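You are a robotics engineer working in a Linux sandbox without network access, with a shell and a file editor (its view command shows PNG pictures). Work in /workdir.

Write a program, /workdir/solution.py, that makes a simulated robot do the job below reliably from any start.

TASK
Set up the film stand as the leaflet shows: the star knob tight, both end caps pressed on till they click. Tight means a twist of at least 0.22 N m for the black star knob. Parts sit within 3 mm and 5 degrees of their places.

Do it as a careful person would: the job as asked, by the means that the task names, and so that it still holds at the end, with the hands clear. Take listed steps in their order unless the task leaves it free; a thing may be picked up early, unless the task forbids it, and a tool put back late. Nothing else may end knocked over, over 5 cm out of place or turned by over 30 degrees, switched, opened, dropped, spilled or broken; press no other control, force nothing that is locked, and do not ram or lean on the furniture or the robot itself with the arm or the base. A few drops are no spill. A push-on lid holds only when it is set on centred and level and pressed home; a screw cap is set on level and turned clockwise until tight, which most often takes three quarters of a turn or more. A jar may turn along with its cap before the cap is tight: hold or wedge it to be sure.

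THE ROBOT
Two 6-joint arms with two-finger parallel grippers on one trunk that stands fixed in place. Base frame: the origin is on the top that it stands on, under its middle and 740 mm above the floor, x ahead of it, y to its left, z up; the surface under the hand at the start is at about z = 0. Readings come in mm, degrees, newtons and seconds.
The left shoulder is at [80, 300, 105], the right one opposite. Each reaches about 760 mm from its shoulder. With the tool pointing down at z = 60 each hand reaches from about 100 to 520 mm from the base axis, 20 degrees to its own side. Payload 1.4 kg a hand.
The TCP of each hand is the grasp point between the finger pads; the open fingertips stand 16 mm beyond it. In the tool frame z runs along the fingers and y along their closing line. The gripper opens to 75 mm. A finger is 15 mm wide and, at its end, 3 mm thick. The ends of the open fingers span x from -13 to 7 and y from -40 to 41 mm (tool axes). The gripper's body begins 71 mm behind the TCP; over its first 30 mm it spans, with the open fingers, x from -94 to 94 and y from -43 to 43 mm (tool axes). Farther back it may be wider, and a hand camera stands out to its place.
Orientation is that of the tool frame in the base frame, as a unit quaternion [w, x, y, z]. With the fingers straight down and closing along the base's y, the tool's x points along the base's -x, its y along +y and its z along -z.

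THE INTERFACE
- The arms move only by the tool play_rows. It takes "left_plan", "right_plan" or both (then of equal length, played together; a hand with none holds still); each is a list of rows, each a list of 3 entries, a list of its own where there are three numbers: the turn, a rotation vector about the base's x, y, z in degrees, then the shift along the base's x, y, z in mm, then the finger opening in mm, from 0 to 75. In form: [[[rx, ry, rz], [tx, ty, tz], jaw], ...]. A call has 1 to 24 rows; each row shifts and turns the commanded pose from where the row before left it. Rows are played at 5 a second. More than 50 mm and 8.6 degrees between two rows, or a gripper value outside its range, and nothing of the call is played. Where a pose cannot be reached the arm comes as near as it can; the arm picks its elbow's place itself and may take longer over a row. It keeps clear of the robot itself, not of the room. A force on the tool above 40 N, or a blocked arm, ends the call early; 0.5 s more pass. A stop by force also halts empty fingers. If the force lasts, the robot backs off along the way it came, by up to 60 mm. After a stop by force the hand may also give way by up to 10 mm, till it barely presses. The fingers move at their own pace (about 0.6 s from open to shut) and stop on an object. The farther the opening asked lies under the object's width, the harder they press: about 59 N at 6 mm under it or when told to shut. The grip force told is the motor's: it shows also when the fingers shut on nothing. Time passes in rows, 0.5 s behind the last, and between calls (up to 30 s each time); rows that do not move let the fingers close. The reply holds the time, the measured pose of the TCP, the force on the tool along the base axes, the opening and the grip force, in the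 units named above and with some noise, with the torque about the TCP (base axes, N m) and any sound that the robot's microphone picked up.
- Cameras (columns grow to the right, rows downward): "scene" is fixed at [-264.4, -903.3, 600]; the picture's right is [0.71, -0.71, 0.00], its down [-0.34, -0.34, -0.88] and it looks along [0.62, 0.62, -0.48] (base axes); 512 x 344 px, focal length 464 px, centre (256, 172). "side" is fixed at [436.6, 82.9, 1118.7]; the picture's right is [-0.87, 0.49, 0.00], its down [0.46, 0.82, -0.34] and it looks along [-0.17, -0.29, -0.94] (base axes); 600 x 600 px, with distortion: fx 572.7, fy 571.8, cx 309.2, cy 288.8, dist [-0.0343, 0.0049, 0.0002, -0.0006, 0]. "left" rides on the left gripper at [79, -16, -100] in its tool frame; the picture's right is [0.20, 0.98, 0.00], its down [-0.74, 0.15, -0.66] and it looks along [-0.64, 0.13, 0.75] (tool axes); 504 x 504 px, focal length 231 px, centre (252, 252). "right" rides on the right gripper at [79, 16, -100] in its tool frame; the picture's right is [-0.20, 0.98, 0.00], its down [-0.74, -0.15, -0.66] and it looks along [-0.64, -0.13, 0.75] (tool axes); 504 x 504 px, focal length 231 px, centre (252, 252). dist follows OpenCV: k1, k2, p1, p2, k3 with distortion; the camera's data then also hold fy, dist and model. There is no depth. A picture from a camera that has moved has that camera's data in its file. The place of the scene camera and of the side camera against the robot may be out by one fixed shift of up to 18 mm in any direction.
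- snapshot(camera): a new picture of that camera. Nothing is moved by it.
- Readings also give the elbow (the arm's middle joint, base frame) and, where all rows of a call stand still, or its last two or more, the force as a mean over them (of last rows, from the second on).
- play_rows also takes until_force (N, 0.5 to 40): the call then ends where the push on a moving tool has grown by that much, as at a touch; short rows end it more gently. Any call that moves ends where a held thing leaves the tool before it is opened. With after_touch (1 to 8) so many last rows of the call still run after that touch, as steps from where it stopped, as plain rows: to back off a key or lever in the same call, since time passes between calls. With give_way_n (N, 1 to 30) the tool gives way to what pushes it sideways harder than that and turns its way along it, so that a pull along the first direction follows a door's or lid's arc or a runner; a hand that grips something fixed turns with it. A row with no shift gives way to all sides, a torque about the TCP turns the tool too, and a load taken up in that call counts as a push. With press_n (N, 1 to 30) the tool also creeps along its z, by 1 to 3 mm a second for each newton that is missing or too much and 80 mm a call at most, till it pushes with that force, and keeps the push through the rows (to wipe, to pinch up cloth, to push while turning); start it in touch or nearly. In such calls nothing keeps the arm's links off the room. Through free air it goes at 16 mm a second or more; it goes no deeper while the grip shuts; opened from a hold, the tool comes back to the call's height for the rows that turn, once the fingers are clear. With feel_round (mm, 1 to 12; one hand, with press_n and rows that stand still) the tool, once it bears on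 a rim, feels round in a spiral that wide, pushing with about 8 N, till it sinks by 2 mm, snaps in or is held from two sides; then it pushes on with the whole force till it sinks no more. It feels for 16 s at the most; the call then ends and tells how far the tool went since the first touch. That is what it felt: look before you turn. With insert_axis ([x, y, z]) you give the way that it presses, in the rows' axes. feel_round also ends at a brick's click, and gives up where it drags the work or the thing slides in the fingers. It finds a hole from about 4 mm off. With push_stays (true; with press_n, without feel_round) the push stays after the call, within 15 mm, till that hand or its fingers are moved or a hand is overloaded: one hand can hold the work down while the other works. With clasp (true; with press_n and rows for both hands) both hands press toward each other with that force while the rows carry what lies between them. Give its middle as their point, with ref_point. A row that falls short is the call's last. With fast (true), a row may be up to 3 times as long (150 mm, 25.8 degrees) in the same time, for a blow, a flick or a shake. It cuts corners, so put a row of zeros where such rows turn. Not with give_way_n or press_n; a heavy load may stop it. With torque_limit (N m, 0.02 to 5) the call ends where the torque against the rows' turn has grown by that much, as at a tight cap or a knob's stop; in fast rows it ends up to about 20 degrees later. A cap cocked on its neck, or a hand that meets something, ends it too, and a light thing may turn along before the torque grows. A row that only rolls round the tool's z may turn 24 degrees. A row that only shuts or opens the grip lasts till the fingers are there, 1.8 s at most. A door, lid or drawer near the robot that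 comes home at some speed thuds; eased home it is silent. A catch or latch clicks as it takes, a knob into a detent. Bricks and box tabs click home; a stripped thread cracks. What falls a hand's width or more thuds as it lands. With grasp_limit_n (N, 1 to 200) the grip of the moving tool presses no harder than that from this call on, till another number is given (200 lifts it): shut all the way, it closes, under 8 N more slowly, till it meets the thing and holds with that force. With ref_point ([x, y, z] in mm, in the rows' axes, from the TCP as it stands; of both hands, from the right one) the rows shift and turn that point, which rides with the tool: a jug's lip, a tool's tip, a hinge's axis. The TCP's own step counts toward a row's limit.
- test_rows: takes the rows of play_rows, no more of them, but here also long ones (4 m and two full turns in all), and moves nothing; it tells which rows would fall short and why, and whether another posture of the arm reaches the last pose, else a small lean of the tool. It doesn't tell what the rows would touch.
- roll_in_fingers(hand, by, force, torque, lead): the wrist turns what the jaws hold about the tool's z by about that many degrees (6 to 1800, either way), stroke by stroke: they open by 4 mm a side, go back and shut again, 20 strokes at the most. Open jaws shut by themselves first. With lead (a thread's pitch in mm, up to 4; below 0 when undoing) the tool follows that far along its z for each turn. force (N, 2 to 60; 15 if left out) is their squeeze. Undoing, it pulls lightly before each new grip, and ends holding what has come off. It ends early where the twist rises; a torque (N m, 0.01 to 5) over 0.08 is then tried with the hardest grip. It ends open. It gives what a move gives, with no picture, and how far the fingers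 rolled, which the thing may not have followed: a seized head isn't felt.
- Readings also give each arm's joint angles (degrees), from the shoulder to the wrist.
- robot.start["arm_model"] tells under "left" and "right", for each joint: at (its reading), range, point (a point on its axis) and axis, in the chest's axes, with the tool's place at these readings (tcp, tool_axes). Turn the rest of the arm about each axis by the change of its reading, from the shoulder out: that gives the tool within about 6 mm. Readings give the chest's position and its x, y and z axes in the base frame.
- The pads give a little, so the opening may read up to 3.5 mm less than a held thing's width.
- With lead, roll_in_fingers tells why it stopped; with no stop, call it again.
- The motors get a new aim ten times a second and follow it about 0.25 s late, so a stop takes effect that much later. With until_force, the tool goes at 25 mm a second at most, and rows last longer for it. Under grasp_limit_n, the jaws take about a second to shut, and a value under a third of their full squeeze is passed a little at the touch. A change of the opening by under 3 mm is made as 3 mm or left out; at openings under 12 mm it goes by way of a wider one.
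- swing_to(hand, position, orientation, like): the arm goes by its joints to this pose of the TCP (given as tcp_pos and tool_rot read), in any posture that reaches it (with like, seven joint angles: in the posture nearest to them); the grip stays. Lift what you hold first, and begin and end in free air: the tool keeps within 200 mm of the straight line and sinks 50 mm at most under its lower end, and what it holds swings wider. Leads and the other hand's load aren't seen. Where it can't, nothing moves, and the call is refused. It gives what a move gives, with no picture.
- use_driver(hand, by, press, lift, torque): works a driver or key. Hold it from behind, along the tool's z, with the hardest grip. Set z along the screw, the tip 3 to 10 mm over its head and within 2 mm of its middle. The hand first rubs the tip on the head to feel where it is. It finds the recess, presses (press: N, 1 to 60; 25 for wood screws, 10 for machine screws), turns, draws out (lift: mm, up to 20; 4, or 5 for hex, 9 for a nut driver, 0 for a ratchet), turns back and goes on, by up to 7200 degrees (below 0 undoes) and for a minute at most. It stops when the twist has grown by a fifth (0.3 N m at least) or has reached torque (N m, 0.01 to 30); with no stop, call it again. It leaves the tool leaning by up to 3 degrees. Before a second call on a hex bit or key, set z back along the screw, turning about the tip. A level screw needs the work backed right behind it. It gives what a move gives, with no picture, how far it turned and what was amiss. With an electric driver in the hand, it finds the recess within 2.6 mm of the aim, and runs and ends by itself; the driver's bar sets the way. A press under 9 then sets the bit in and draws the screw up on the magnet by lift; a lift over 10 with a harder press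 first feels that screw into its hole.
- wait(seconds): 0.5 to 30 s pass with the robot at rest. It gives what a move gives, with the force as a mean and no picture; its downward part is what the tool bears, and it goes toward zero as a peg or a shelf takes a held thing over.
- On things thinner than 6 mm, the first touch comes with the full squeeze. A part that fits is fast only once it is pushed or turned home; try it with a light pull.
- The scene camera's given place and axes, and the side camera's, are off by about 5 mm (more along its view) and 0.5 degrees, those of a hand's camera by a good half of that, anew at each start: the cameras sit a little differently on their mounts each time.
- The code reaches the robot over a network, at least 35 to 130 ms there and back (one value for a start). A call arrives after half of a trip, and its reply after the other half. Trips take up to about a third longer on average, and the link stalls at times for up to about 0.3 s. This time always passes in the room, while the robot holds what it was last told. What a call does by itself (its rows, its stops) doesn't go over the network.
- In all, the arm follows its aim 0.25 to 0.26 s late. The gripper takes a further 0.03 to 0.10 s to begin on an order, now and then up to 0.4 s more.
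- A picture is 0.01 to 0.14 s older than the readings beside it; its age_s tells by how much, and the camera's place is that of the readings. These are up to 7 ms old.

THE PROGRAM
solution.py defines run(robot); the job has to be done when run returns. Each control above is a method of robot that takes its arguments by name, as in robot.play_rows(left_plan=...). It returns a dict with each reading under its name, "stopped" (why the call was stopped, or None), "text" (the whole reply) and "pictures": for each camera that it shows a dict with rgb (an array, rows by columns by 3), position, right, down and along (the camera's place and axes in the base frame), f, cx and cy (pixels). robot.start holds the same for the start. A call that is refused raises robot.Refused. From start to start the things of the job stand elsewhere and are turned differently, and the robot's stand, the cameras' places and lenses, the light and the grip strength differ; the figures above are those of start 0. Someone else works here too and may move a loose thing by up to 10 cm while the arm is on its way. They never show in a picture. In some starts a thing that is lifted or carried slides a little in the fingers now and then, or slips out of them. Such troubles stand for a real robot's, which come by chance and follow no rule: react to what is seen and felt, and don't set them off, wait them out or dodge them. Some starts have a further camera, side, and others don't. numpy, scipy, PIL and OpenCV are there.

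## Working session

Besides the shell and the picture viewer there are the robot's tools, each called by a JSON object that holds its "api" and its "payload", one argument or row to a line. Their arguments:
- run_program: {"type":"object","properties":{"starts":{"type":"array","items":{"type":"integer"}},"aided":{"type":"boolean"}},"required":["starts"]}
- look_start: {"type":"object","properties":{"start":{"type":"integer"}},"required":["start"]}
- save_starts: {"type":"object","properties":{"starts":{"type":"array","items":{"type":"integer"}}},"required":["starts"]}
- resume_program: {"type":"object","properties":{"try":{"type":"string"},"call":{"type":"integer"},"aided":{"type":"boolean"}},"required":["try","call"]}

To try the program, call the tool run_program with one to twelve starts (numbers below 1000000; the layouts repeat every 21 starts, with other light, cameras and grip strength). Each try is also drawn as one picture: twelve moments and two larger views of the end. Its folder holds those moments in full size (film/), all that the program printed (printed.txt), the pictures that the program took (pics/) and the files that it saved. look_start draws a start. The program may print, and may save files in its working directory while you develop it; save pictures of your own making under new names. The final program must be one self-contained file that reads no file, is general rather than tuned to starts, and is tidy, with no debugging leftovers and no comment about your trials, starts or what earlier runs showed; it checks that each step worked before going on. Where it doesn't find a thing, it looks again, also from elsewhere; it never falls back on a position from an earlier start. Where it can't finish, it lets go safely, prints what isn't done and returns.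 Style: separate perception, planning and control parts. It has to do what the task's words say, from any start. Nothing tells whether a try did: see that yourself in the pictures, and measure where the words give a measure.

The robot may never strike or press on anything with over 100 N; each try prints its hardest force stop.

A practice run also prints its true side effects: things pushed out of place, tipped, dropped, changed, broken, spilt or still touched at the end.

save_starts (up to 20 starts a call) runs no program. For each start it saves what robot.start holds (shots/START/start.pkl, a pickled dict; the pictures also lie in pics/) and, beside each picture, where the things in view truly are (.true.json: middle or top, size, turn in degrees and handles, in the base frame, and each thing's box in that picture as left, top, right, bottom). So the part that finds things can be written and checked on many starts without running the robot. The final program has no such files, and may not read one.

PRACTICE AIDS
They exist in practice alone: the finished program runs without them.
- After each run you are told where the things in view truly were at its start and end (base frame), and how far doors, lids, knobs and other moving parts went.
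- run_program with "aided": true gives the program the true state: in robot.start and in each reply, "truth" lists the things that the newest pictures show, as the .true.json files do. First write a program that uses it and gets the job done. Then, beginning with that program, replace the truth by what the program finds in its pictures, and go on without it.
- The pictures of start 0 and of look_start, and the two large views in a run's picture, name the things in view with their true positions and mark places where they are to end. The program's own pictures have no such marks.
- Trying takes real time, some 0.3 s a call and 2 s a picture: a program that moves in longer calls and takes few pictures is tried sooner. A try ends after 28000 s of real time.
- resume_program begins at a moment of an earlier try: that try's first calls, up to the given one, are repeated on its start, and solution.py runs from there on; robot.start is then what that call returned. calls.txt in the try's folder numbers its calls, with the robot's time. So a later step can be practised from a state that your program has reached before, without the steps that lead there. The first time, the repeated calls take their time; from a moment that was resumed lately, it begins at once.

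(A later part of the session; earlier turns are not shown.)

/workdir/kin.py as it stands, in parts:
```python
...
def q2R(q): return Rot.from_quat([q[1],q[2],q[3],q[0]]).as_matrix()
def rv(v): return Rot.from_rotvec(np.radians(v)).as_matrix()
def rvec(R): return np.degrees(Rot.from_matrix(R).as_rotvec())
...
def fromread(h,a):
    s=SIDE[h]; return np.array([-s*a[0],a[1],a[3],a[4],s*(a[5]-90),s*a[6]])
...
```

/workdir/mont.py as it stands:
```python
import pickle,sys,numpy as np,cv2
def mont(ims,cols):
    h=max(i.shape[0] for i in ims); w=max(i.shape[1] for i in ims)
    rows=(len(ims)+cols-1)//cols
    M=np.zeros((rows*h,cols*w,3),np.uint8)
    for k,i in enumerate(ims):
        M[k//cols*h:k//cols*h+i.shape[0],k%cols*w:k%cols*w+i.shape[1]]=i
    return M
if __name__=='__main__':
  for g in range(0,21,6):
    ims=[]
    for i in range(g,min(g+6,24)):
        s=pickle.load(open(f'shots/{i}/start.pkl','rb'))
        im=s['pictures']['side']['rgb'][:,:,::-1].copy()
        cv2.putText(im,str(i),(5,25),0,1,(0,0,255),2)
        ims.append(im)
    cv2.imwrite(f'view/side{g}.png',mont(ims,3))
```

{"api": "run_program", "payload": {
  "starts": [13,14,20,35]
}}

```text
start 13: the program ran to its end; ended at 133 s after 140 calls; force stops 0; side effects: none; picture: runs/005_start13/film.png
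truly, at the start (base frame, mm): cork brake disc middle [227.0, 266.0, 5.0], turned 145.0 degrees; red core plug middle [330.0, 409.0, 15.0], turned -174.0 degrees; black film roll middle [352.0, 547.0, 30.0], turned 76.0 degrees; yellow core plug middle [234.0, 474.0, 15.0], turned 76.0 degrees; steel pressure ring middle [454.0, 564.0, 5.0], turned -147.0 degrees; white guide roller middle [350.0, -160.0, 38.0], turned 111.0 degrees; white guide roller middle [363.0, 10.0, 11.0], turned 109.0 degrees; tie bar middle [480.0, -89.0, 5.0], turned -9.0 degrees; black star knob middle [221.0, 141.0, 12.0], turned -62.0 degrees; green end cap middle [281.0, 141.0, 8.0], turned 96.0 degrees; green end cap middle [326.0, -43.0, 8.0], turned -72.0 degrees; roller holder middle [427.0, 33.0, 20.0], turned -72.0 degrees
truly, at the end (base frame, mm): cork brake disc middle [227.0, 266.0, 5.0], turned 145.0 degrees; red core plug middle [330.0, 409.0, 15.0], turned -174.0 degrees; black film roll middle [352.0, 547.0, 30.0], turned 76.0 degrees; yellow core plug middle [234.0, 474.0, 15.0], turned 76.0 degrees; steel pressure ring middle [454.0, 564.0, 5.0], turned -147.0 degrees; white guide roller middle [350.0, -160.0, 38.0], turned 111.0 degrees; white guide roller middle [363.0, 10.0, 11.0], turned 109.0 degrees; tie bar middle [480.0, -89.0, 5.0], turned -9.0 degrees; black star knob middle [221.0, 141.0, 12.0], turned -62.0 degrees; green end cap middle [281.0, 141.0, 8.0], turned 96.0 degrees; green end cap middle [326.0, -43.0, 8.0], turned -72.0 degrees; leaflet middle [605.0, 282.0, 133.0], turned -94.0 degrees; roller holder middle [427.0, 33.0, 20.0], turned -72.0 degrees
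F [1.4, -0.2, 0.3] M [0.03, -0.04, -0.02] w 74.9 0.0 t 111.1 []
move left [379. 251. 200.] err [-0.1  2.  -0.8] [ 0.2  0.2 -0.3] F [0.6, 1.4, -0.7] M [0.03, 0.01, 0.0] w 74.9 0.0 t 112.1 []
move left [379. 250. 200.] err [-0.1  0.8 -0.3] [ 0.1  0.  -0.3] F [2.0, 0.4, 2.1] M [0.01, 0.0, -0.01] w 74.9 0.0 t 113.0 []
move left [379. 249. 200.] err [-0.3 -0.7 -0.4] [-0.   0.  -0.4] F [-1.0, 0.8, -2.6] M [-0.02, -0.02, -0.04] w 74.9 0.0 t 114.0 []
move left [379. 249. 201.] err [ 1.  -1.  -0.3] [-0.1  0.  -0.5] F [-1.7, 1.0, -1.2] M [-0.03, -0.03, -0.02] w 74.9 0.1 t 115.0 []
move left [379. 249. 202.] err [ 1.  -1.  -1.2] [-0.1  0.  -0.5] F [-1.9, 1.0, -2.2] M [0.02, -0.01, -0.01] w 74.9 0.1 t 116.0 []
move left [379. 249. 203.] err [ 1.8 -1.1 -1. ] [-0.1 -0.2 -0.5] F [-1.9, 0.8, -3.0] M [-0.01, -0.04, -0.05] w 74.9 0.1 t 116.9 []
move left [379. 249. 204.] err [ 1.6 -1.2 -0.8] [-0.1 -0.2 -0.5] F [-1.2, 0.6, -2.3] M [-0.03, -0.03, -0.03] w 74.9 0.1 t 117.9 []
move left [379. 249. 205.] err [ 1.5 -0.6 -0.6] [-0.  -0.2 -0.4] F [-1.9, -0.1, -1.6] M [-0.01, -0.03, -0.02] w 74.9 0.2 t 118.8 []
move left [379. 249. 204.] err [ 0.8 -0.9 -0.4] [-0.  -0.1 -0.4] F [1.3, -0.4, 0.2] M [-0.02, 0.0, -0.04] w 74.9 0.0 t 119.8 []
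move left [379. 249. 203.] err [ 0.5  0.  -0.4] [-0.   0.  -0.4] F [1.2, 0.2, 1.6] M [0.02, 0.02, -0.01] w 74.9 0.1 t 120.8 []
move left [379. 249. 202.] err [ 0.  -0.3 -0.6] [-0.1  0.3 -0.2] F [1.3, 1.0, 1.4] M [0.01, 0.04, -0.02] w 74.9 0.0 t 121.7 []
move left [379. 249. 201.] err [-0.8  0.  -0.5] [-0.1  0.4 -0.2] F [1.7, 0.4, 2.0] M [0.01, 0.06, -0.03] w 74.9 0.0 t 122.7 []
move left [379. 249. 200.] err [-0.7  0.  -1.3] [-0.   0.5 -0.4] F [2.2, 0.4, 1.2] M [0.02, 0.01, 0.0] w 74.9 0.1 t 123.6 []
move left [379. 249. 199.] err [-0.1 -0.1 -1.5] [-0.   0.4 -0.4] F [1.3, 0.1, 1.5] M [0.03, 0.05, -0.01] w 74.9 0.0 t 124.6 []
move left [379. 249. 199.] err [-0.2 -0.1 -1.6] [-0.   0.4 -0.4] F [0.1, 0.2, 0.9] M [0.06, 0.01, -0.03] w 74.9 0.1 t 126.0 []
move left [379. 249. 199.] err [-0.5  0.1 -2.3] [-0.1  0.4  0.1] F [0.8, -1.4, 0.4] M [0.02, 0.04, -0.02] w 49.9 0.0 t 127.6 []
move left [379. 249. 199.] err [-0.6  0.  -2. ] [-0.1  0.3 -0. ] F [1.1, -0.5, 0.9] M [0.01, -0.02, 0.0] w 25.0 0.0 t 129.2 []
move left [379. 249. 199.] err [-0.7 -0.1 -1.8] [-0.1  0.2  0.1] F [1.2, 0.4, 1.6] M [0.03, 0.05, 0.01] w 10.1 0.0 t 130.9 []
move left [379. 249. 199.] err [ 0.3  0.3 -0.9] [-0.1  0.2  0.1] F [-1.0, -0.6, 0.8] M [-0.04, 0.01, 0.01] w 0.0 38.3 t 132.5 []

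start 14: the program ran to its end; ended at 130 s after 140 calls; force stops 0; side effects: none; picture: runs/005_start14/film.png
truly, at the start (base frame, mm): cork brake disc middle [442.0, 46.0, 5.0], turned 152.0 degrees; red core plug middle [429.0, 146.0, 15.0], turned 39.0 degrees; black film roll middle [231.0, 114.0, 30.0], turned 87.0 degrees; yellow core plug middle [146.0, -104.0, 15.0], turned -95.0 degrees; steel pressure ring middle [284.0, -95.0, 5.0], turned -143.0 degrees; white guide roller middle [458.0, -163.0, 38.0], turned 3.0 degrees; white guide roller middle [376.0, -312.0, 50.0], turned 154.0 degrees; tie bar middle [522.0, -667.0, 5.0], turned 80.0 degrees; black star knob middle [393.0, -595.0, 12.0], turned 19.0 degrees; green end cap middle [390.0, -101.0, 8.0], turned 38.0 degrees; green end cap middle [244.0, -446.0, 8.0], turned -37.0 degrees; roller holder middle [420.0, -485.0, 20.0], turned -90.0 degrees
truly, at the end (base frame, mm): cork brake disc middle [442.0, 46.0, 5.0], turned 152.0 degrees; red core plug middle [429.0, 146.0, 15.0], turned 39.0 degrees; black film roll middle [231.0, 114.0, 30.0], turned 87.0 degrees; yellow core plug middle [146.0, -104.0, 15.0], turned -95.0 degrees; steel pressure ring middle [284.0, -95.0, 5.0], turned -143.0 degrees; white guide roller middle [458.0, -163.0, 38.0], turned 3.0 degrees; white guide roller middle [376.0, -312.0, 50.0], turned 154.0 degrees; tie bar middle [522.0, -667.0, 5.0], turned 80.0 degrees; black star knob middle [393.0, -595.0, 12.0], turned 19.0 degrees; green end cap middle [390.0, -101.0, 8.0], turned 38.0 degrees; green end cap middle [244.0, -446.0, 8.0], turned -37.0 degrees; leaflet middle [622.0, -282.0, 133.0], turned -92.0 degrees; roller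 holder middle [420.0, -485.0, 20.0], turned -90.0 degrees
move right [ 379. -249.  200.] err [-0.1  0.  -2. ] [ 0.1  0.3 -0.1] F [2.2, 0.7, 1.5] M [0.05, 0.02, 0.02] w 75.0 0.0 t 110.0 []
move right [ 379. -250.  200.] err [-0.2  0.5 -1.7] [ 0.1  0.2 -0.1] F [2.1, 0.6, 0.7] M [0.01, 0.02, -0.05] w 75.0 0.1 t 111.0 []
move right [ 379. -251.  200.] err [-0.1  0.7 -1.9] [ 0.1  0.2 -0.1] F [0.3, 1.0, 0.0] M [0.01, -0.01, -0.03] w 75.0 0.0 t 111.9 []
move right [ 379. -251.  201.] err [-0.1  0.7 -2.9] [ 0.1  0.2 -0.1] F [1.2, 0.1, 0.5] M [0.02, -0.03, -0.04] w 75.0 0.0 t 113.0 []
move right [ 379. -251.  202.] err [ 0.   0.7 -2.2] [0.1 0.  0. ] F [0.3, 0.2, -0.7] M [0.03, -0.02, -0.05] w 75.0 0.0 t 113.9 []
move right [ 379. -251.  203.] err [ 0.5  0.6 -1.3] [ 0.1 -0.2  0. ] F [0.4, 0.1, 1.5] M [0.02, -0.03, -0.02] w 75.0 0.0 t 114.9 []
move right [ 379. -251.  204.] err [ 0.3  0.8 -1.2] [ 0.1 -0.2  0. ] F [-2.2, -0.3, -1.3] M [0.0, -0.03, -0.01] w 75.0 0.1 t 115.8 []
move right [ 379. -251.  205.] err [ 1.1  0.1 -1.2] [ 0.1 -0.2 -0.1] F [-2.4, -0.1, -2.0] M [-0.03, -0.05, -0.01] w 75.0 0.0 t 116.8 []
move right [ 379. -251.  204.] err [ 0.7  0.3 -0.1] [ 0.1 -0.2  0. ] F [1.5, 1.0, 0.6] M [0.02, -0.08, -0.04] w 75.0 0.1 t 117.7 []
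move right [ 379. -251.  203.] err [0.2 0.3 0.2] [-0.  -0.1  0. ] F [0.6, -0.7, 0.9] M [0.01, -0.03, -0.01] w 75.0 0.1 t 118.7 []
move right [ 379. -251.  202.] err [-0.7  0.1 -0.6] [-0.   0.2  0. ] F [1.1, 0.3, 0.6] M [0.02, 0.02, -0.01] w 75.0 0.0 t 119.7 []
move right [ 379. -251.  201.] err [-1.1 -0.3 -1. ] [-0.1  0.4 -0. ] F [-0.4, -0.4, -0.9] M [0.01, -0.01, 0.02] w 75.0 0.0 t 120.6 []
move right [ 379. -251.  200.] err [-0.8 -0.9 -0.5] [-0.1  0.3 -0. ] F [2.2, 0.9, 2.0] M [-0.01, 0.02, -0.01] w 75.0 0.1 t 121.6 []
move right [ 379. -251.  199.] err [-0.7 -0.9  0.1] [-0.1  0.3 -0. ] F [0.6, 0.6, 0.7] M [0.01, 0.01, -0.04] w 75.0 0.0 t 122.5 []
move right [ 379. -251.  199.] err [-0.8 -0.9  0. ] [-0.1  0.3 -0. ] F [1.2, 0.7, 1.7] M [0.01, 0.05, 0.03] w 75.0 0.0 t 124.0 []
move right [ 379. -251.  199.] err [-0.9 -0.8 -0.9] [-0.1  0.2 -0. ] F [1.9, 0.1, 0.9] M [0.0, 0.04, -0.01] w 49.9 0.0 t 125.6 []
move right [ 379. -251.  199.] err [ 0.1 -0.7  0.5] [-0.1  0.2 -0. ] F [-1.4, -0.3, -2.6] M [-0.02, -0.03, 0.0] w 25.1 0.0 t 127.2 []
move right [ 379. -251.  199.] err [ 0.  -0.6  0.5] [-0.  0.  0.] F [-1.1, 1.0, 0.4] M [0.02, -0.01, -0.01] w 9.9 0.3 t 128.8 []
move right [ 379. -251.  199.] err [ 0.  -0.6  0.6] [-0.  0.  0.] F [-0.1, -0.6, -0.4] M [0.01, 0.03, 0.03] w 0.0 39.4 t 130.4 []

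start 20: the program ran to its end; ended at 136 s after 140 calls; force stops 0; side effects: none; picture: runs/005_start20/film.png
truly, at the start (base frame, mm): cork brake disc middle [283.0, -61.0, 5.0], turned -166.0 degrees; red core plug middle [106.0, -58.0, 15.0], turned 118.0 degrees; black film roll middle [254.0, 177.0, 30.0], turned 20.0 degrees; yellow core plug middle [481.0, -165.0, 15.0], turned 96.0 degrees; steel pressure ring middle [456.0, 5.0, 5.0], turned 119.0 degrees; white guide roller middle [319.0, -266.0, 50.0], turned 156.0 degrees; white guide roller middle [484.0, -467.0, 38.0], turned -26.0 degrees; tie bar middle [182.0, -386.0, 5.0], turned -109.0 degrees; black star knob middle [448.0, -588.0, 12.0], turned 10.0 degrees; green end cap middle [223.0, -272.0, 8.0], turned -108.0 degrees; green end cap middle [261.0, -477.0, 8.0], turned -15.0 degrees; roller holder middle [420.0, -485.0, 20.0], turned -90.0 degrees
truly, at the end (base frame, mm): cork brake disc middle [283.0, -61.0, 5.0], turned -166.0 degrees; red core plug middle [106.0, -58.0, 15.0], turned 118.0 degrees; black film roll middle [254.0, 177.0, 30.0], turned 20.0 degrees; yellow core plug middle [481.0, -165.0, 15.0], turned 96.0 degrees; steel pressure ring middle [456.0, 5.0, 5.0], turned 119.0 degrees; white guide roller middle [319.0, -266.0, 50.0], turned 156.0 degrees; white guide roller middle [484.0, -467.0, 38.0], turned -26.0 degrees; tie bar middle [182.0, -386.0, 5.0], turned -109.0 degrees; black star knob middle [448.0, -588.0, 12.0], turned 10.0 degrees; green end cap middle [223.0, -272.0, 8.0], turned -108.0 degrees; green end cap middle [261.0, -477.0, 8.0], turned -15.0 degrees; leaflet middle [629.0, -272.0, 133.0], turned -90.0 degrees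; roller holder middle [420.0, -485.0, 20.0], turned -90.0 degrees
move right [ 379. -249.  200.] err [ 0.2  0.1 -0.4] [ 0.2 -0.1 -0.3] F [0.0, 0.2, 0.4] M [0.0, -0.01, -0.03] w 75.0 0.1 t 114.8 []
move right [ 379. -250.  200.] err [-0.4  0.5 -1.6] [ 0.1  0.  -0.4] F [1.6, 1.2, 0.9] M [0.02, 0.03, -0.02] w 75.0 0.1 t 115.8 []
move right [ 379. -251.  200.] err [ 0.3  0.6 -1.2] [ 0.1  0.  -0.4] F [-1.1, -0.2, -2.0] M [0.02, 0.01, -0.01] w 75.0 0.2 t 116.8 []
move right [ 379. -251.  201.] err [ 0.1  0.8 -2. ] [ 0.1  0.  -0.4] F [1.6, 0.8, -1.0] M [-0.02, 0.02, 0.01] w 75.0 0.1 t 117.9 []
move right [ 379. -251.  202.] err [ 0.9  0.4 -1.4] [ 0.1 -0.2 -0.4] F [-0.3, 0.6, -1.5] M [0.01, -0.06, -0.02] w 75.0 0.1 t 118.9 []
move right [ 379. -251.  203.] err [ 0.9  0.6 -1.1] [ 0.1 -0.3 -0.4] F [-0.8, -0.6, -1.3] M [-0.02, -0.01, -0.02] w 75.0 0.1 t 119.9 []
move right [ 379. -251.  204.] err [ 1.   0.6 -1.4] [ 0.1 -0.3 -0.4] F [-0.5, 0.0, -0.8] M [-0.01, -0.03, -0.02] w 75.0 0.1 t 120.9 []
move right [ 379. -251.  205.] err [ 1.5  0.6 -0.6] [ 0.1 -0.4 -0.4] F [-2.4, -0.3, -2.9] M [0.01, -0.06, 0.02] w 75.0 0.0 t 121.9 []
move right [ 379. -251.  204.] err [1.2 0.5 0. ] [ 0.1 -0.4 -0.4] F [0.7, 0.4, 0.8] M [0.05, -0.01, 0.0] w 75.0 0.0 t 123.0 []
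move right [ 379. -251.  203.] err [1.3 0.8 0.6] [ 0.1 -0.3 -0.3] F [0.0, -0.3, 0.5] M [0.0, -0.02, -0.02] w 75.0 0.1 t 124.0 []
move right [ 379. -251.  202.] err [0.5 0.8 0.4] [ 0.1  0.  -0.3] F [0.9, 0.5, 1.8] M [0.02, 0.02, -0.01] w 75.0 0.1 t 125.0 []
move right [ 379. -251.  201.] err [-0.2 -0.1 -0.4] [-0.   0.2 -0.5] F [2.3, 0.4, 0.4] M [0.0, 0.04, -0.04] w 75.0 0.1 t 126.0 []
move right [ 379. -251.  200.] err [-0.1  0.3 -1. ] [-0.   0.2 -0.5] F [2.9, 1.7, 2.4] M [-0.03, 0.04, -0.01] w 75.0 0.1 t 127.0 []
move right [ 379. -251.  199.] err [-0.1  0.3 -0.9] [-0.   0.2 -0.5] F [1.8, 0.1, 2.1] M [0.02, 0.04, 0.0] w 75.0 0.2 t 128.0 []
move right [ 379. -251.  199.] err [-0.1  0.3 -0.9] [-0.   0.2 -0.5] F [2.2, 0.1, 2.0] M [0.01, 0.0, -0.03] w 75.0 0.1 t 129.5 []
move right [ 379. -251.  199.] err [-0.1 -0.7 -1.6] [ 0.   0.2 -0.2] F [2.8, 1.3, 0.8] M [-0.01, 0.04, -0.07] w 50.1 0.0 t 131.2 []
move right [ 379. -251.  199.] err [ 0.7 -0.3 -0.5] [ 0.   0.  -0.2] F [-1.6, -0.2, -1.8] M [-0.02, 0.0, -0.05] w 24.9 0.1 t 132.9 []
move right [ 379. -251.  199.] err [ 0.7 -0.3 -0.4] [ 0.   0.  -0.2] F [0.4, 0.8, -0.4] M [0.02, -0.01, 0.03] w 9.9 0.0 t 134.6 []
move right [ 379. -251.  199.] err [ 0.7 -0.3 -0.4] [ 0.   0.  -0.2] F [-0.9, 0.5, 0.0] M [0.0, 0.02, -0.02] w 0.0 45.7 t 136.3 []

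start 35: the program ran to its end; ended at 142 s after 140 calls; force stops 0; side effects: none; picture: runs/005_start35/film.png
truly, at the start (base frame, mm): cork brake disc middle [442.0, 46.0, 5.0], turned 152.0 degrees; red core plug middle [429.0, 146.0, 15.0], turned 39.0 degrees; black film roll middle [231.0, 114.0, 30.0], turned 87.0 degrees; yellow core plug middle [146.0, -104.0, 15.0], turned -95.0 degrees; steel pressure ring middle [284.0, -95.0, 5.0], turned -143.0 degrees; white guide roller middle [458.0, -163.0, 38.0], turned 3.0 degrees; white guide roller middle [376.0, -312.0, 50.0], turned 154.0 degrees; tie bar middle [522.0, -667.0, 5.0], turned 80.0 degrees; black star knob middle [393.0, -595.0, 12.0], turned 19.0 degrees; green end cap middle [390.0, -101.0, 8.0], turned 38.0 degrees; green end cap middle [244.0, -446.0, 8.0], turned -37.0 degrees; roller holder middle [420.0, -485.0, 20.0], turned -90.0 degrees
truly, at the end (base frame, mm): cork brake disc middle [442.0, 46.0, 5.0], turned 152.0 degrees; red core plug middle [429.0, 146.0, 15.0], turned 39.0 degrees; black film roll middle [231.0, 114.0, 30.0], turned 87.0 degrees; yellow core plug middle [146.0, -104.0, 15.0], turned -95.0 degrees; steel pressure ring middle [284.0, -95.0, 5.0], turned -143.0 degrees; white guide roller middle [458.0, -163.0, 38.0], turned 3.0 degrees; white guide roller middle [376.0, -312.0, 50.0], turned 154.0 degrees; tie bar middle [522.0, -667.0, 5.0], turned 80.0 degrees; black star knob middle [393.0, -595.0, 12.0], turned 19.0 degrees; green end cap middle [390.0, -101.0, 8.0], turned 38.0 degrees; green end cap middle [244.0, -446.0, 8.0], turned -37.0 degrees; leaflet middle [622.0, -282.0, 133.0], turned -92.0 degrees; roller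 holder middle [420.0, -485.0, 20.0], turned -90.0 degrees
 379. -249.  200.] err [ 1.2 -0.4 -1.2] [ 0.   0.  -0.1] F [0.5, 0.4, -0.1] M [0.02, -0.01, -0.02] w 75.0 0.2 t 119.2 []
move right [ 379. -250.  200.] err [ 1.  -0.1 -1.3] [ 0.   0.  -0.2] F [1.1, 0.7, 0.8] M [-0.07, -0.02, 0.0] w 75.0 0.1 t 120.2 []
move right [ 379. -251.  200.] err [ 1.3 -1.1 -1.2] [ 0.   0.  -0.2] F [-0.1, 0.1, -1.2] M [-0.02, -0.05, -0.07] w 75.0 0.2 t 121.3 []
move right [ 379. -251.  201.] err [ 1.2 -0.7 -1.1] [-0.1  0.  -0.2] F [0.8, 0.3, 0.8] M [0.0, -0.02, -0.04] w 75.0 0.0 t 122.4 []
move right [ 379. -251.  202.] err [ 1.4 -1.4 -0.7] [ 0.  -0.1 -0.2] F [-1.3, -0.3, -1.7] M [-0.02, -0.02, -0.03] w 75.0 0.0 t 123.5 []
move right [ 379. -251.  203.] err [ 0.9 -1.2 -1.2] [ 0.   0.  -0.1] F [0.1, -0.2, -1.7] M [-0.01, -0.04, 0.0] w 75.0 0.1 t 124.5 []
move right [ 379. -251.  204.] err [ 0.5 -0.9 -0.9] [ 0.   0.  -0.1] F [-1.4, 0.8, -2.0] M [0.01, -0.05, -0.04] w 75.0 0.0 t 125.5 []
move right [ 379. -251.  205.] err [ 1.6 -1.3 -0.5] [ 0.  -0.2 -0.2] F [-2.5, 0.0, -2.4] M [-0.05, -0.01, -0.03] w 75.0 0.0 t 126.6 []
move right [ 379. -251.  204.] err [ 1.4 -0.3 -0.1] [ 0.  -0.1 -0.1] F [-0.1, 0.2, 0.7] M [-0.04, 0.03, 0.04] w 75.0 0.0 t 127.6 []
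move right [ 379. -251.  203.] err [ 0.8 -0.4 -0.5] [-0.  0.  0.] F [1.1, 0.4, 0.6] M [-0.04, -0.02, 0.05] w 75.0 0.0 t 128.7 []
move right [ 379. -251.  202.] err [ 0.5  0.2 -0.1] [-0.   0.2  0.1] F [1.3, 0.0, 0.8] M [-0.02, -0.03, 0.03] w 75.0 0.1 t 129.7 []
move right [ 379. -251.  201.] err [ 0.7 -0.5 -0.3] [-0.1  0.3 -0. ] F [0.8, 0.6, 1.2] M [-0.03, 0.01, 0.0] w 75.0 0.2 t 130.7 []
move right [ 379. -251.  200.] err [ 0.6 -0.7 -0.7] [-0.1  0.3 -0. ] F [0.5, -0.9, 1.1] M [-0.06, 0.05, 0.01] w 75.0 0.0 t 131.8 []
move right [ 379. -251.  199.] err [ 0.4 -1.  -1.1] [-0.1  0.4 -0.1] F [2.4, 1.4, 1.7] M [-0.02, 0.05, -0.01] w 75.0 0.1 t 132.8 []
move right [ 379. -251.  199.] err [ 0.4 -1.  -1.2] [-0.1  0.4 -0.1] F [1.2, 0.2, 1.5] M [-0.06, 0.0, -0.01] w 75.0 0.1 t 134.4 []
move right [ 379. -251.  199.] err [ 0.5 -1.1 -1.8] [-0.1  0.3 -0.1] F [1.8, 0.6, 2.0] M [-0.01, 0.04, 0.01] w 50.0 0.0 t 136.1 []
move right [ 379. -251.  199.] err [-0.2 -0.3 -1.6] [-0.1  0.3 -0. ] F [1.9, -0.6, 1.4] M [-0.02, 0.04, 0.01] w 25.0 0.0 t 137.9 []
move right [ 379. -251.  199.] err [ 0.8 -0.1 -0.7] [-0.1  0.2 -0. ] F [-2.2, -0.3, -1.4] M [0.0, 0.01, 0.0] w 10.0 0.0 t 139.7 []
move right [ 379. -251.  199.] err [ 0.8 -0.2 -0.6] [-0.1  0.2 -0. ] F [-0.9, -0.6, -0.7] M [0.0, 0.01, 0.02] w 0.0 39.3 t 141.5 []
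```

```bash
cd /workdir; python3 -c "
import cv2,pickle
from mont import mont
ims=[]
for s in (13,14,20,35):
    L=[r['pictures'] for t,r,c in pickle.load(open(f'runs/005_start{s}/log.pkl','rb')) if t.startswith('snap')]
    for k in (7,-5,-3,-1):
        ims.append(list(L[k].values())[0]['rgb'][:,:,::-1])
cv2.imwrite('view/a.png',mont(ims[:8],4))
cv2.imwrite('view/b.png',mont([cv2.resize(i[100:260,180:340],None,fx=4,fy=4,interpolation=cv2.INTER_NEAREST) for i in (ims[3],ims[10],ims[15])],3))
"
```

```text
(no output)
```

View /workdir/view/a.png

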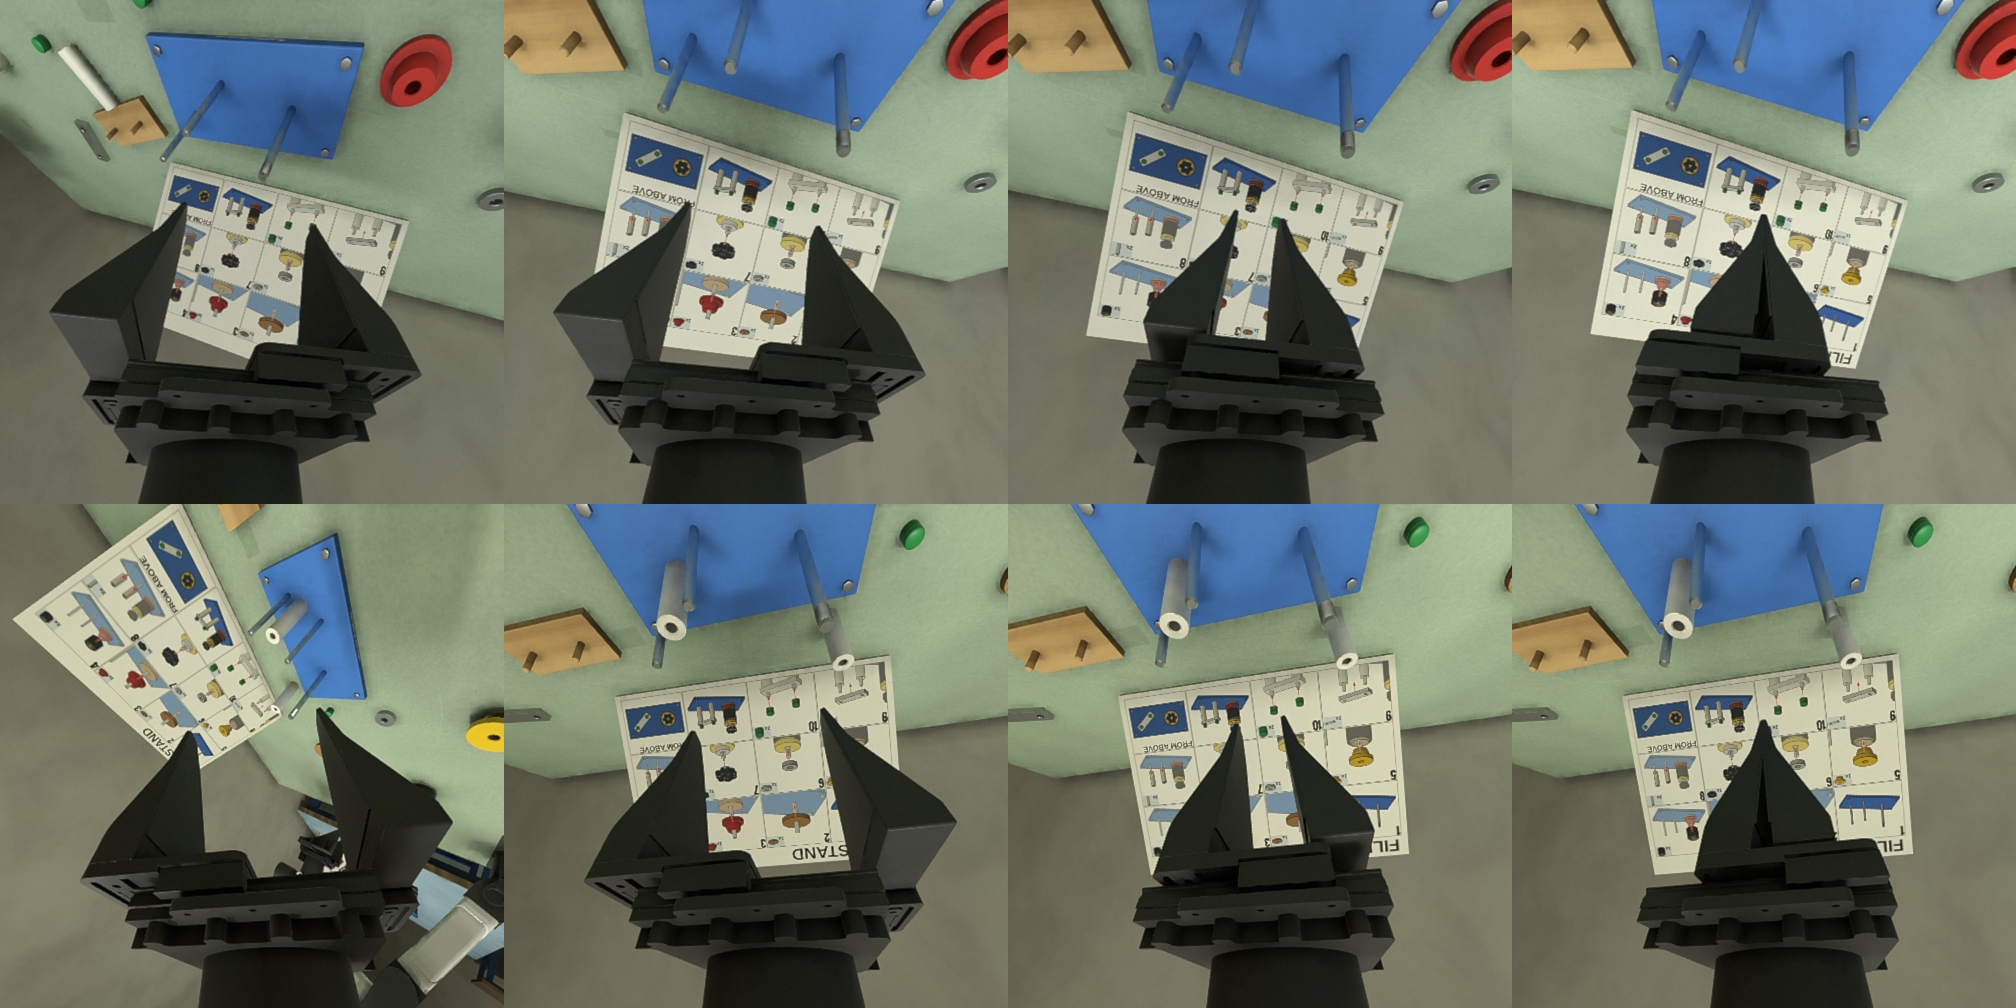

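View /workdir/view/b.png

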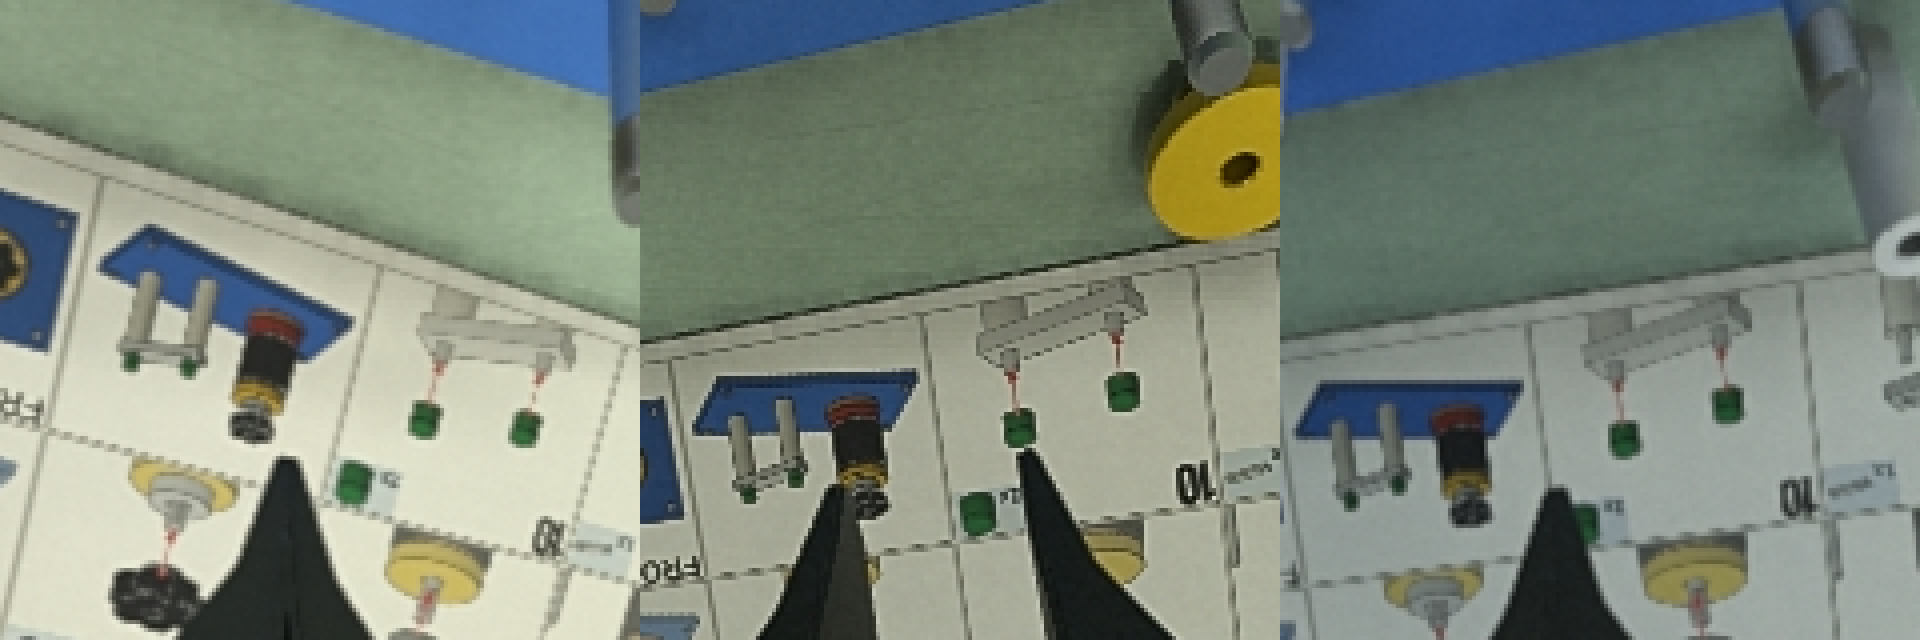

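```bash
cd /workdir; cat > cal1.py <<'E'
import pickle,numpy as np,cv2
from kin import *
from scipy.ndimage import map_coordinates,gaussian_filter1d
from scipy.optimize import least_squares
def cam(c):
    C=np.array([c['right'],c['down'],c['along']]).T; u,_,v=np.linalg.svd(C); return np.array(c['position'],float),u@v
def proj(P,p,C,f=230.7):
    u=(P-p)@C; return u[...,:2]/u[...,2:]*f+251.5
def boxsil(p,a,b,hh,n=40):
    P=[];T=[];W=[]
    for k,(nx,ny) in enumerate([(1,0),(-1,0),(0,1),(0,-1)]):
        t=np.linspace(-.95,.95,n if nx else n//2)
        low=(p[0]*nx+p[1]*ny)>(a if nx else b)
        P.append(np.c_[nx+t*abs(ny),ny+t*abs(nx),0*t+(0 if low else 1)]); T.append(np.tile([-ny,nx,0],(len(t),1)))
    return np.concatenate(P),np.concatenate(T)
def feat(rgb):
    im=rgb.astype(np.float32)
    return im[...,2]-0.95*im[...,1], ((im[...,2]>1.55*im[...,0])&(im[...,2]>1.15*im[...,1])&(im[...,2]>35)).astype(np.float32)
def upd(p,C,x): return p+x[:3],rv(x[3:6])@C
def fit(rgb,p,C,dim):
    F,M=feat(rgb)
    for L in (45,30,20,10,5,3,2,2):
        U,T=boxsil(p,*dim); P=U*dim; uv=proj(P,p,C); t=proj(P+T*.1,p,C)-uv; t/=np.linalg.norm(t,axis=1)[:,None]; nn=np.c_[t[:,1],-t[:,0]]
        out=proj(P+np.c_[T[:,1],-T[:,0],0*T[:,0]]*.1,p,C)-uv; nn*=np.sign((nn*out).sum(1))[:,None]
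        s=np.arange(-L-4,L+4.01,.25); S=uv[:,None]+nn[:,None]*s[None,:,None]
        pr=map_coordinates(M if L>4 else F,[S[...,1],S[...,0]],order=1,mode='nearest')
        g=-gaussian_filter1d(pr,12 if L>8 else 2.5,axis=1,order=1); g[:,:16]=0; g[:,-16:]=0
        k=(g*(1-.3*np.abs(s)/L)).argmax(1) if L>4 else g.argmax(1); k=k.clip(1,len(s)-2); i=np.arange(len(k)); a,b,c=g[i,k-1],g[i,k],g[i,k+1]
        d=s[k]+.25*np.clip(.5*(a-c)/(a-2*b+c-1e-9),-1,1); E=uv+nn*d[:,None]
        ok=(b>0.4*np.percentile(b,70))&(E.min(1)>3)&(E.max(1)<500)
        if L<=4:
            ins=E-nn*2.5;o=E+nn*2.5; cin=map_coordinates(M,[ins[:,1],ins[:,0]],order=1,mode='nearest'); co=np.stack([map_coordinates(rgb[...,j].astype(float),[o[:,1],o[:,0]],order=1,mode='nearest') for j in range(3)],1)
            ok&=(cin>.5)&(co[:,1]>1.04*co[:,0])&(co[:,1]>co[:,2])
        def res(x): return np.r_[((proj(P[ok],*upd(p,C,x))-E[ok])*nn[ok]).sum(1),x[:3]*(.3 if L>8 else .001),x[3:]*(.3 if L>8 else .001)]
        r=least_squares(res,np.zeros(6),loss='cauchy',f_scale=max(.3,L/5)); p,C=upd(p,C,r.x)
    rr=r.fun[:-6]; return p,C,dict(U=U[ok],E=E[ok],n=nn[ok],rms=np.median(np.abs(rr))*1.48,N=int((np.abs(rr)<.6).sum()),cov=np.linalg.inv(r.jac.T@r.jac))
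if __name__=='__main__':
  out={}
  for s in (13,14,20,35):
    h='left' if s==13 else 'right'; c0=np.array([368,244 if s==13 else -254,0.]); D=[]
    log=pickle.load(open(f'runs/005_start{s}/log.pkl','rb'))
    for (t0,r0,c),(t,r,_) in zip(log,log[1:]):
        if t.startswith('snap') and len(D)<45:
            pic=r['pictures'][h]; p0,C0=cam(pic); p,C,I=fit(pic['rgb'],p0-c0,C0,np.array([60,115,12.]))
            I.update(p0=p0,C0=C0,p=p,C=C,q=fromread(h,r0[h+'_joint angles']),tcp=np.array(r0[h+'_tcp_pos']),R=q2R(r0[h+'_tool_rot']),rgb=pic['rgb'],F=r0[h+'_ft_force'],cmd=c[h]); D.append(I)
            if s==14 and len(D)%2: print(I['q'].round(0),I['N'],round(I['rms'],2),(p+c0-p0).round(1),rvec(C@C0.T).round(1),np.sqrt(np.diag(I['cov']))[[0,3]].round(2))
    out[s]=D
  pickle.dump(out,open('cal1.pkl','wb'))
E
time python3 cal1.py
```

```text
[-59. -24. 110.  80.  36.  58.] 91 0.09 [-10.   -2.9   3.2] [-0.5 -0.8  0.8] [1.88 0.38]
[-31. -25. 103.  79.  22.  66.] 84 0.12 [-7.3 -4.   5.2] [-0.2 -0.6  1.2] [2.27 0.47]
[-23. -30. 108.  72.  22.  68.] 77 0.09 [-7.4 -3.1  4.5] [-0.3 -0.6  1.2] [2.39 0.44]
[-13. -26.  97.  65.   5.  82.] 106 0.09 [-11.8   0.    8.2] [-0.8 -0.4  0.9] [4.09 0.5 ]
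[-13. -51. 124.  52.   8.  78.] 88 0.07 [-8.8 -1.6  6.4] [-0.8 -0.6  1.3] [1.59 0.41]
[-21. -41. 115.  67.  25.  96.] 78 0.15 [-18.5   1.7   5.7] [-1.1 -1.7  0.5] [3.06 0.53]
[-36. -23. 109.  60.  28.  82.] 64 0.15 [-4.7 -6.6  5.4] [-0.1 -0.1  1.1] [4.4  0.74]
[-27. -29. 108.  73.  29.  33.] 80 0.11 [-9.7 -0.5 -0.5] [-0.6 -1.3  0.7] [1.5  0.47]
[-18. -22. 104.  80.  26.  43.] 78 0.13 [-8.4 -0.6 -0.1] [-0.4 -1.4  0.9] [2.32 0.51]
[-10. -14.  94.  82.  16.   3.] 95 0.16 [-11.6  -1.   -0.6] [-0.6 -1.4  0.9] [1.92 0.75]
[ 1. -6. 88. 83. 17. 18.] 89 0.21 [-10.4  -2.3  -0.6] [-0.3 -1.7  1.5] [2.38 0.71]
[  3. -25. 104.  71.  17.  15.] 92 0.19 [-8.7 -2.6 -0.2] [-0.6 -1.2  1.1] [1.31 0.55]
[  4. -19.  98.  77.  10.  -6.] 92 0.11 [-10.6  -1.9  -0.6] [-0.7 -1.2  1.3] [1.7  0.72]
[ 17.  -6.  88.  77.   5. -22.] 93 0.19 [-11.2  -4.1   0.5] [-0.4 -1.2  1.4] [2.4  0.77]
[ 21. -18.  93.  81. -13. -24.] 94 0.15 [-11.3  -3.9   0.9] [-0.5 -0.7  1.4] [1.73 0.67]
[ 44. -14.  89.  83. -24. -48.] 95 0.12 [-11.5  -4.8   0.5] [-0.9 -0.6  1.3] [1.58 0.57]
[ 48. -22.  98.  77. -18. -52.] 94 0.09 [-11.3  -5.1  -0.5] [-1.  -0.9  1.2] [1.66 0.57]
[ 57. -10.  99.  79. -37. -78.] 89 0.09 [-9.   2.6  3.9] [-1.5  0.3  0.8] [1.53 0.46]
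[ 18.   6.  76.  84.  -1. -20.] 99 0.22 [-16.1  -2.6  -0.5] [-0.6 -2.   1.2] [3.13 0.73]
[ 19. -39. 123.  56.  -3.   3.] 79 0.14 [-8.2 -2.9  0.1] [-0.9 -0.9  1.2] [0.81 0.48]
[ -5. -34. 110.  69.  22. -12.] 86 0.15 [-11.3  -2.   -2.2] [-0.8 -1.3  1.1] [1.4  0.67]
[-10. -29. 116.  62.  30.  -4.] 82 0.13 [-9.4 -2.1 -1.3] [-0.7 -1.3  1. ] [1.16 0.6 ]
[-44. -40. 106.  82.  21. -99.] 115 0.19 [-24.8  11.3  -2.1] [-1.5 -2.   0.6] [5.52 1.09]
real	0m9.835s
user	0m9.247s
sys	0m0.675s
```

```bash
cd /workdir; cat > cal2.py <<'E'
import pickle,numpy as np
from cal1 import *
D=pickle.load(open('cal1.pkl','rb'))
def torque(h,q):
    p,R,P,A=fk(h,q,True); g=np.array([0,0,-9.81e-3])
    ms=[(1.47,(P[1]+P[2])/2,1),(.98,P[2]*.5+P[3]*.5,2),(.47,P[3]*.3+P[4]*.7,3),(.4,P[4]+R[:,2]*30,4),(.7,P[4]+R[:,2]*80+R[:,0]*5,5)]
    return np.array([sum(A[j]@np.cross(c-P[j],m*g) for m,c,k in ms if k>=j) for j in range(6)])
for s,L in D.items():
    h='left' if s==13 else 'right'; c0=np.array([368,244 if s==13 else -254,0.])
    L=[I for I in L if I['N']>60]
    for I in L:
        p,R,P,A=fk(h,I['q'],True); I['J']=np.array([np.r_[np.radians(np.cross(a,I['p0']-o)),a] for a,o in zip(A,P)]).T; I['tau']=torque(h,I['q'])
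        I['Rt']=R; I['sg']=np.sign(ik(h,*I['cmd'])-I['q'])
    def model(I,x):
        dq=x[6:12]+x[18:24]*I['tau']; d=I['J']@dq; R=I['Rt']
        p=I['p0']+d[:3]+R@x[12:15]; C=rv(d[3:]+R@x[15:18])@I['C0']
        Rp=Rz(x[5]); return Rp.T@(p-c0-[x[3],x[4],0]),Rp.T@C
    def res(x,w):
        dim=np.array([60,115,12.])+x[:3]; r=[]
        for I in L:
            p,C=model(I,x); r.append(((proj(I['U']*dim,p,C)-I['E'])*I['n']).sum(1))
        return np.r_[np.concatenate(r),x*w]
    for name,w in [('off',np.r_[[.01]*6,[.1]*6,[.1]*3,[1]*3,[1e3]*6]),('sag',np.r_[[.01]*6,[.1]*6,[.1]*3,[1]*3,[.1]*6])]:
        r=least_squares(res,np.zeros(24),args=(w,),loss='soft_l1',f_scale=.5); x=r.x
        print(s,name,'rms',(np.median(np.abs(r.fun))*1.48).round(2),'dim',x[:3].round(1),'pl',x[3:6].round(1),'dq',x[6:12].round(2),'cam',x[12:18].round(1),'sag',x[18:].round(2))
    E=[]
    for I in L:
        p,C=model(I,x); dim=np.array([60,115,12.])+x[:3]
        rr=least_squares(lambda y:np.r_[((proj(I['U']*dim,*upd(p,C,y))-I['E'])*I['n']).sum(1)],np.zeros(6),loss='cauchy',f_scale=.3); E.append(rr.x)
    print('   per-view resid',np.std(E,0).round(2),'tau',np.mean([I['tau'] for I in L],0).round(1),np.std([I['tau'] for I in L],0).round(1))
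E
time python3 cal2.py
```

```text
13 off rms 0.51 dim [-0.9 -0.1 -2.1] pl [7.2 3.2 0.4] dq [ 0.64  0.96 -1.03 -0.9  -0.52  0.49] cam [-0.1 -1.7 -5.3  0.2 -0.2 -1.8] sag [-0.    0.06  0.   -0.    0.    0.  ]
13 sag rms 0.49 dim [-0.6  0.6 -1.2] pl [10.2  8.9  1.6] dq [ 1.67  1.79 -3.81  0.15 -0.47  2.23] cam [ 1.5  1.5 -4.4  0.2 -0.3 -0.1] sag [ 0.   -0.03  0.27 -0.37  0.31  6.62]
   per-view resid [1.15 2.07 0.82 0.24 0.24 0.16] tau [ 0.   2.1  5.3  0.7 -0.   0. ] [0.  1.7 0.2 0.3 0.2 0. ]
14 off rms 0.46 dim [-0.6  0.  -1.6] pl [ 0.6 10.5  2.1] dq [ 2.01  0.37 -0.21  0.47  0.2   0.74] cam [ 0.2 -2.4 -3.1  0.  -0.3 -0.7] sag [ 0.  0. -0. -0.  0.  0.]
14 sag rms 0.47 dim [-0.5  0.5 -1.8] pl [  6.1 -43.5  -7.8] dq [-7.88  0.41 -3.91  2.1   0.26  0.94] cam [ 0.6 -2.4  1.3 -0.1 -0.3 -0.5] sag [-0.    0.03  0.41 -0.    1.62  1.99]
   per-view resid [2.21 2.52 0.95 0.28 0.29 0.24] tau [ 0.   2.1  5.3  0.7 -0.1 -0. ] [0.  1.8 0.2 0.3 0.2 0. ]
20 off rms 0.42 dim [-0.8 -0.2 -2.1] pl [-0.9 -1.9  0.1] dq [ 0.36  0.65 -0.27  0.57 -1.    0.25] cam [ 0.4 -2.7 -1.4 -0.3 -0.4  0. ] sag [ 0.    0.02  0.   -0.    0.    0.  ]
20 sag rms 0.41 dim [-0.7  0.6 -1.8] pl [  3.7 -48.5  -8.4] dq [-8.32  0.8  -3.96  2.13 -0.9   0.32] cam [ 0.2 -3.3  0.5 -0.4 -0.4 -0. ] sag [-0.    0.03  0.46 -0.37  0.9   5.4 ]
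   per-view resid [3.73 4.1  1.53 0.49 0.43 0.45] tau [ 0.   2.1  5.3  0.7 -0.1 -0. ] [0.  1.8 0.2 0.3 0.2 0. ]
35 off rms 0.43 dim [-0.5  0.1 -1.9] pl [-0.2 12.8  2.5] dq [ 2.4   0.3  -0.17  0.48  0.22  1.01] cam [ 1.4  0.5 -1.6  0.1  0.1 -0.1] sag [ 0.  0. -0. -0.  0.  0.]
35 sag rms 0.44 dim [-0.2  0.9 -2. ] pl [-5.6 40.5  7.7] dq [ 7.58  0.68 -4.44  2.31  0.19  1.03] cam [ 2.4  0.5  2.9  0.1  0.  -0.2] sag [ 0.   -0.01  0.45 -0.19  1.32  1.13]
   per-view resid [1.91 2.66 1.18 0.27 0.29 0.25] tau [ 0.   2.1  5.3  0.7 -0.1 -0. ] [0.  1.8 0.2 0.2 0.2 0. ]
real	0m14.904s
user	0m27.823s
sys	0m0.255s
```

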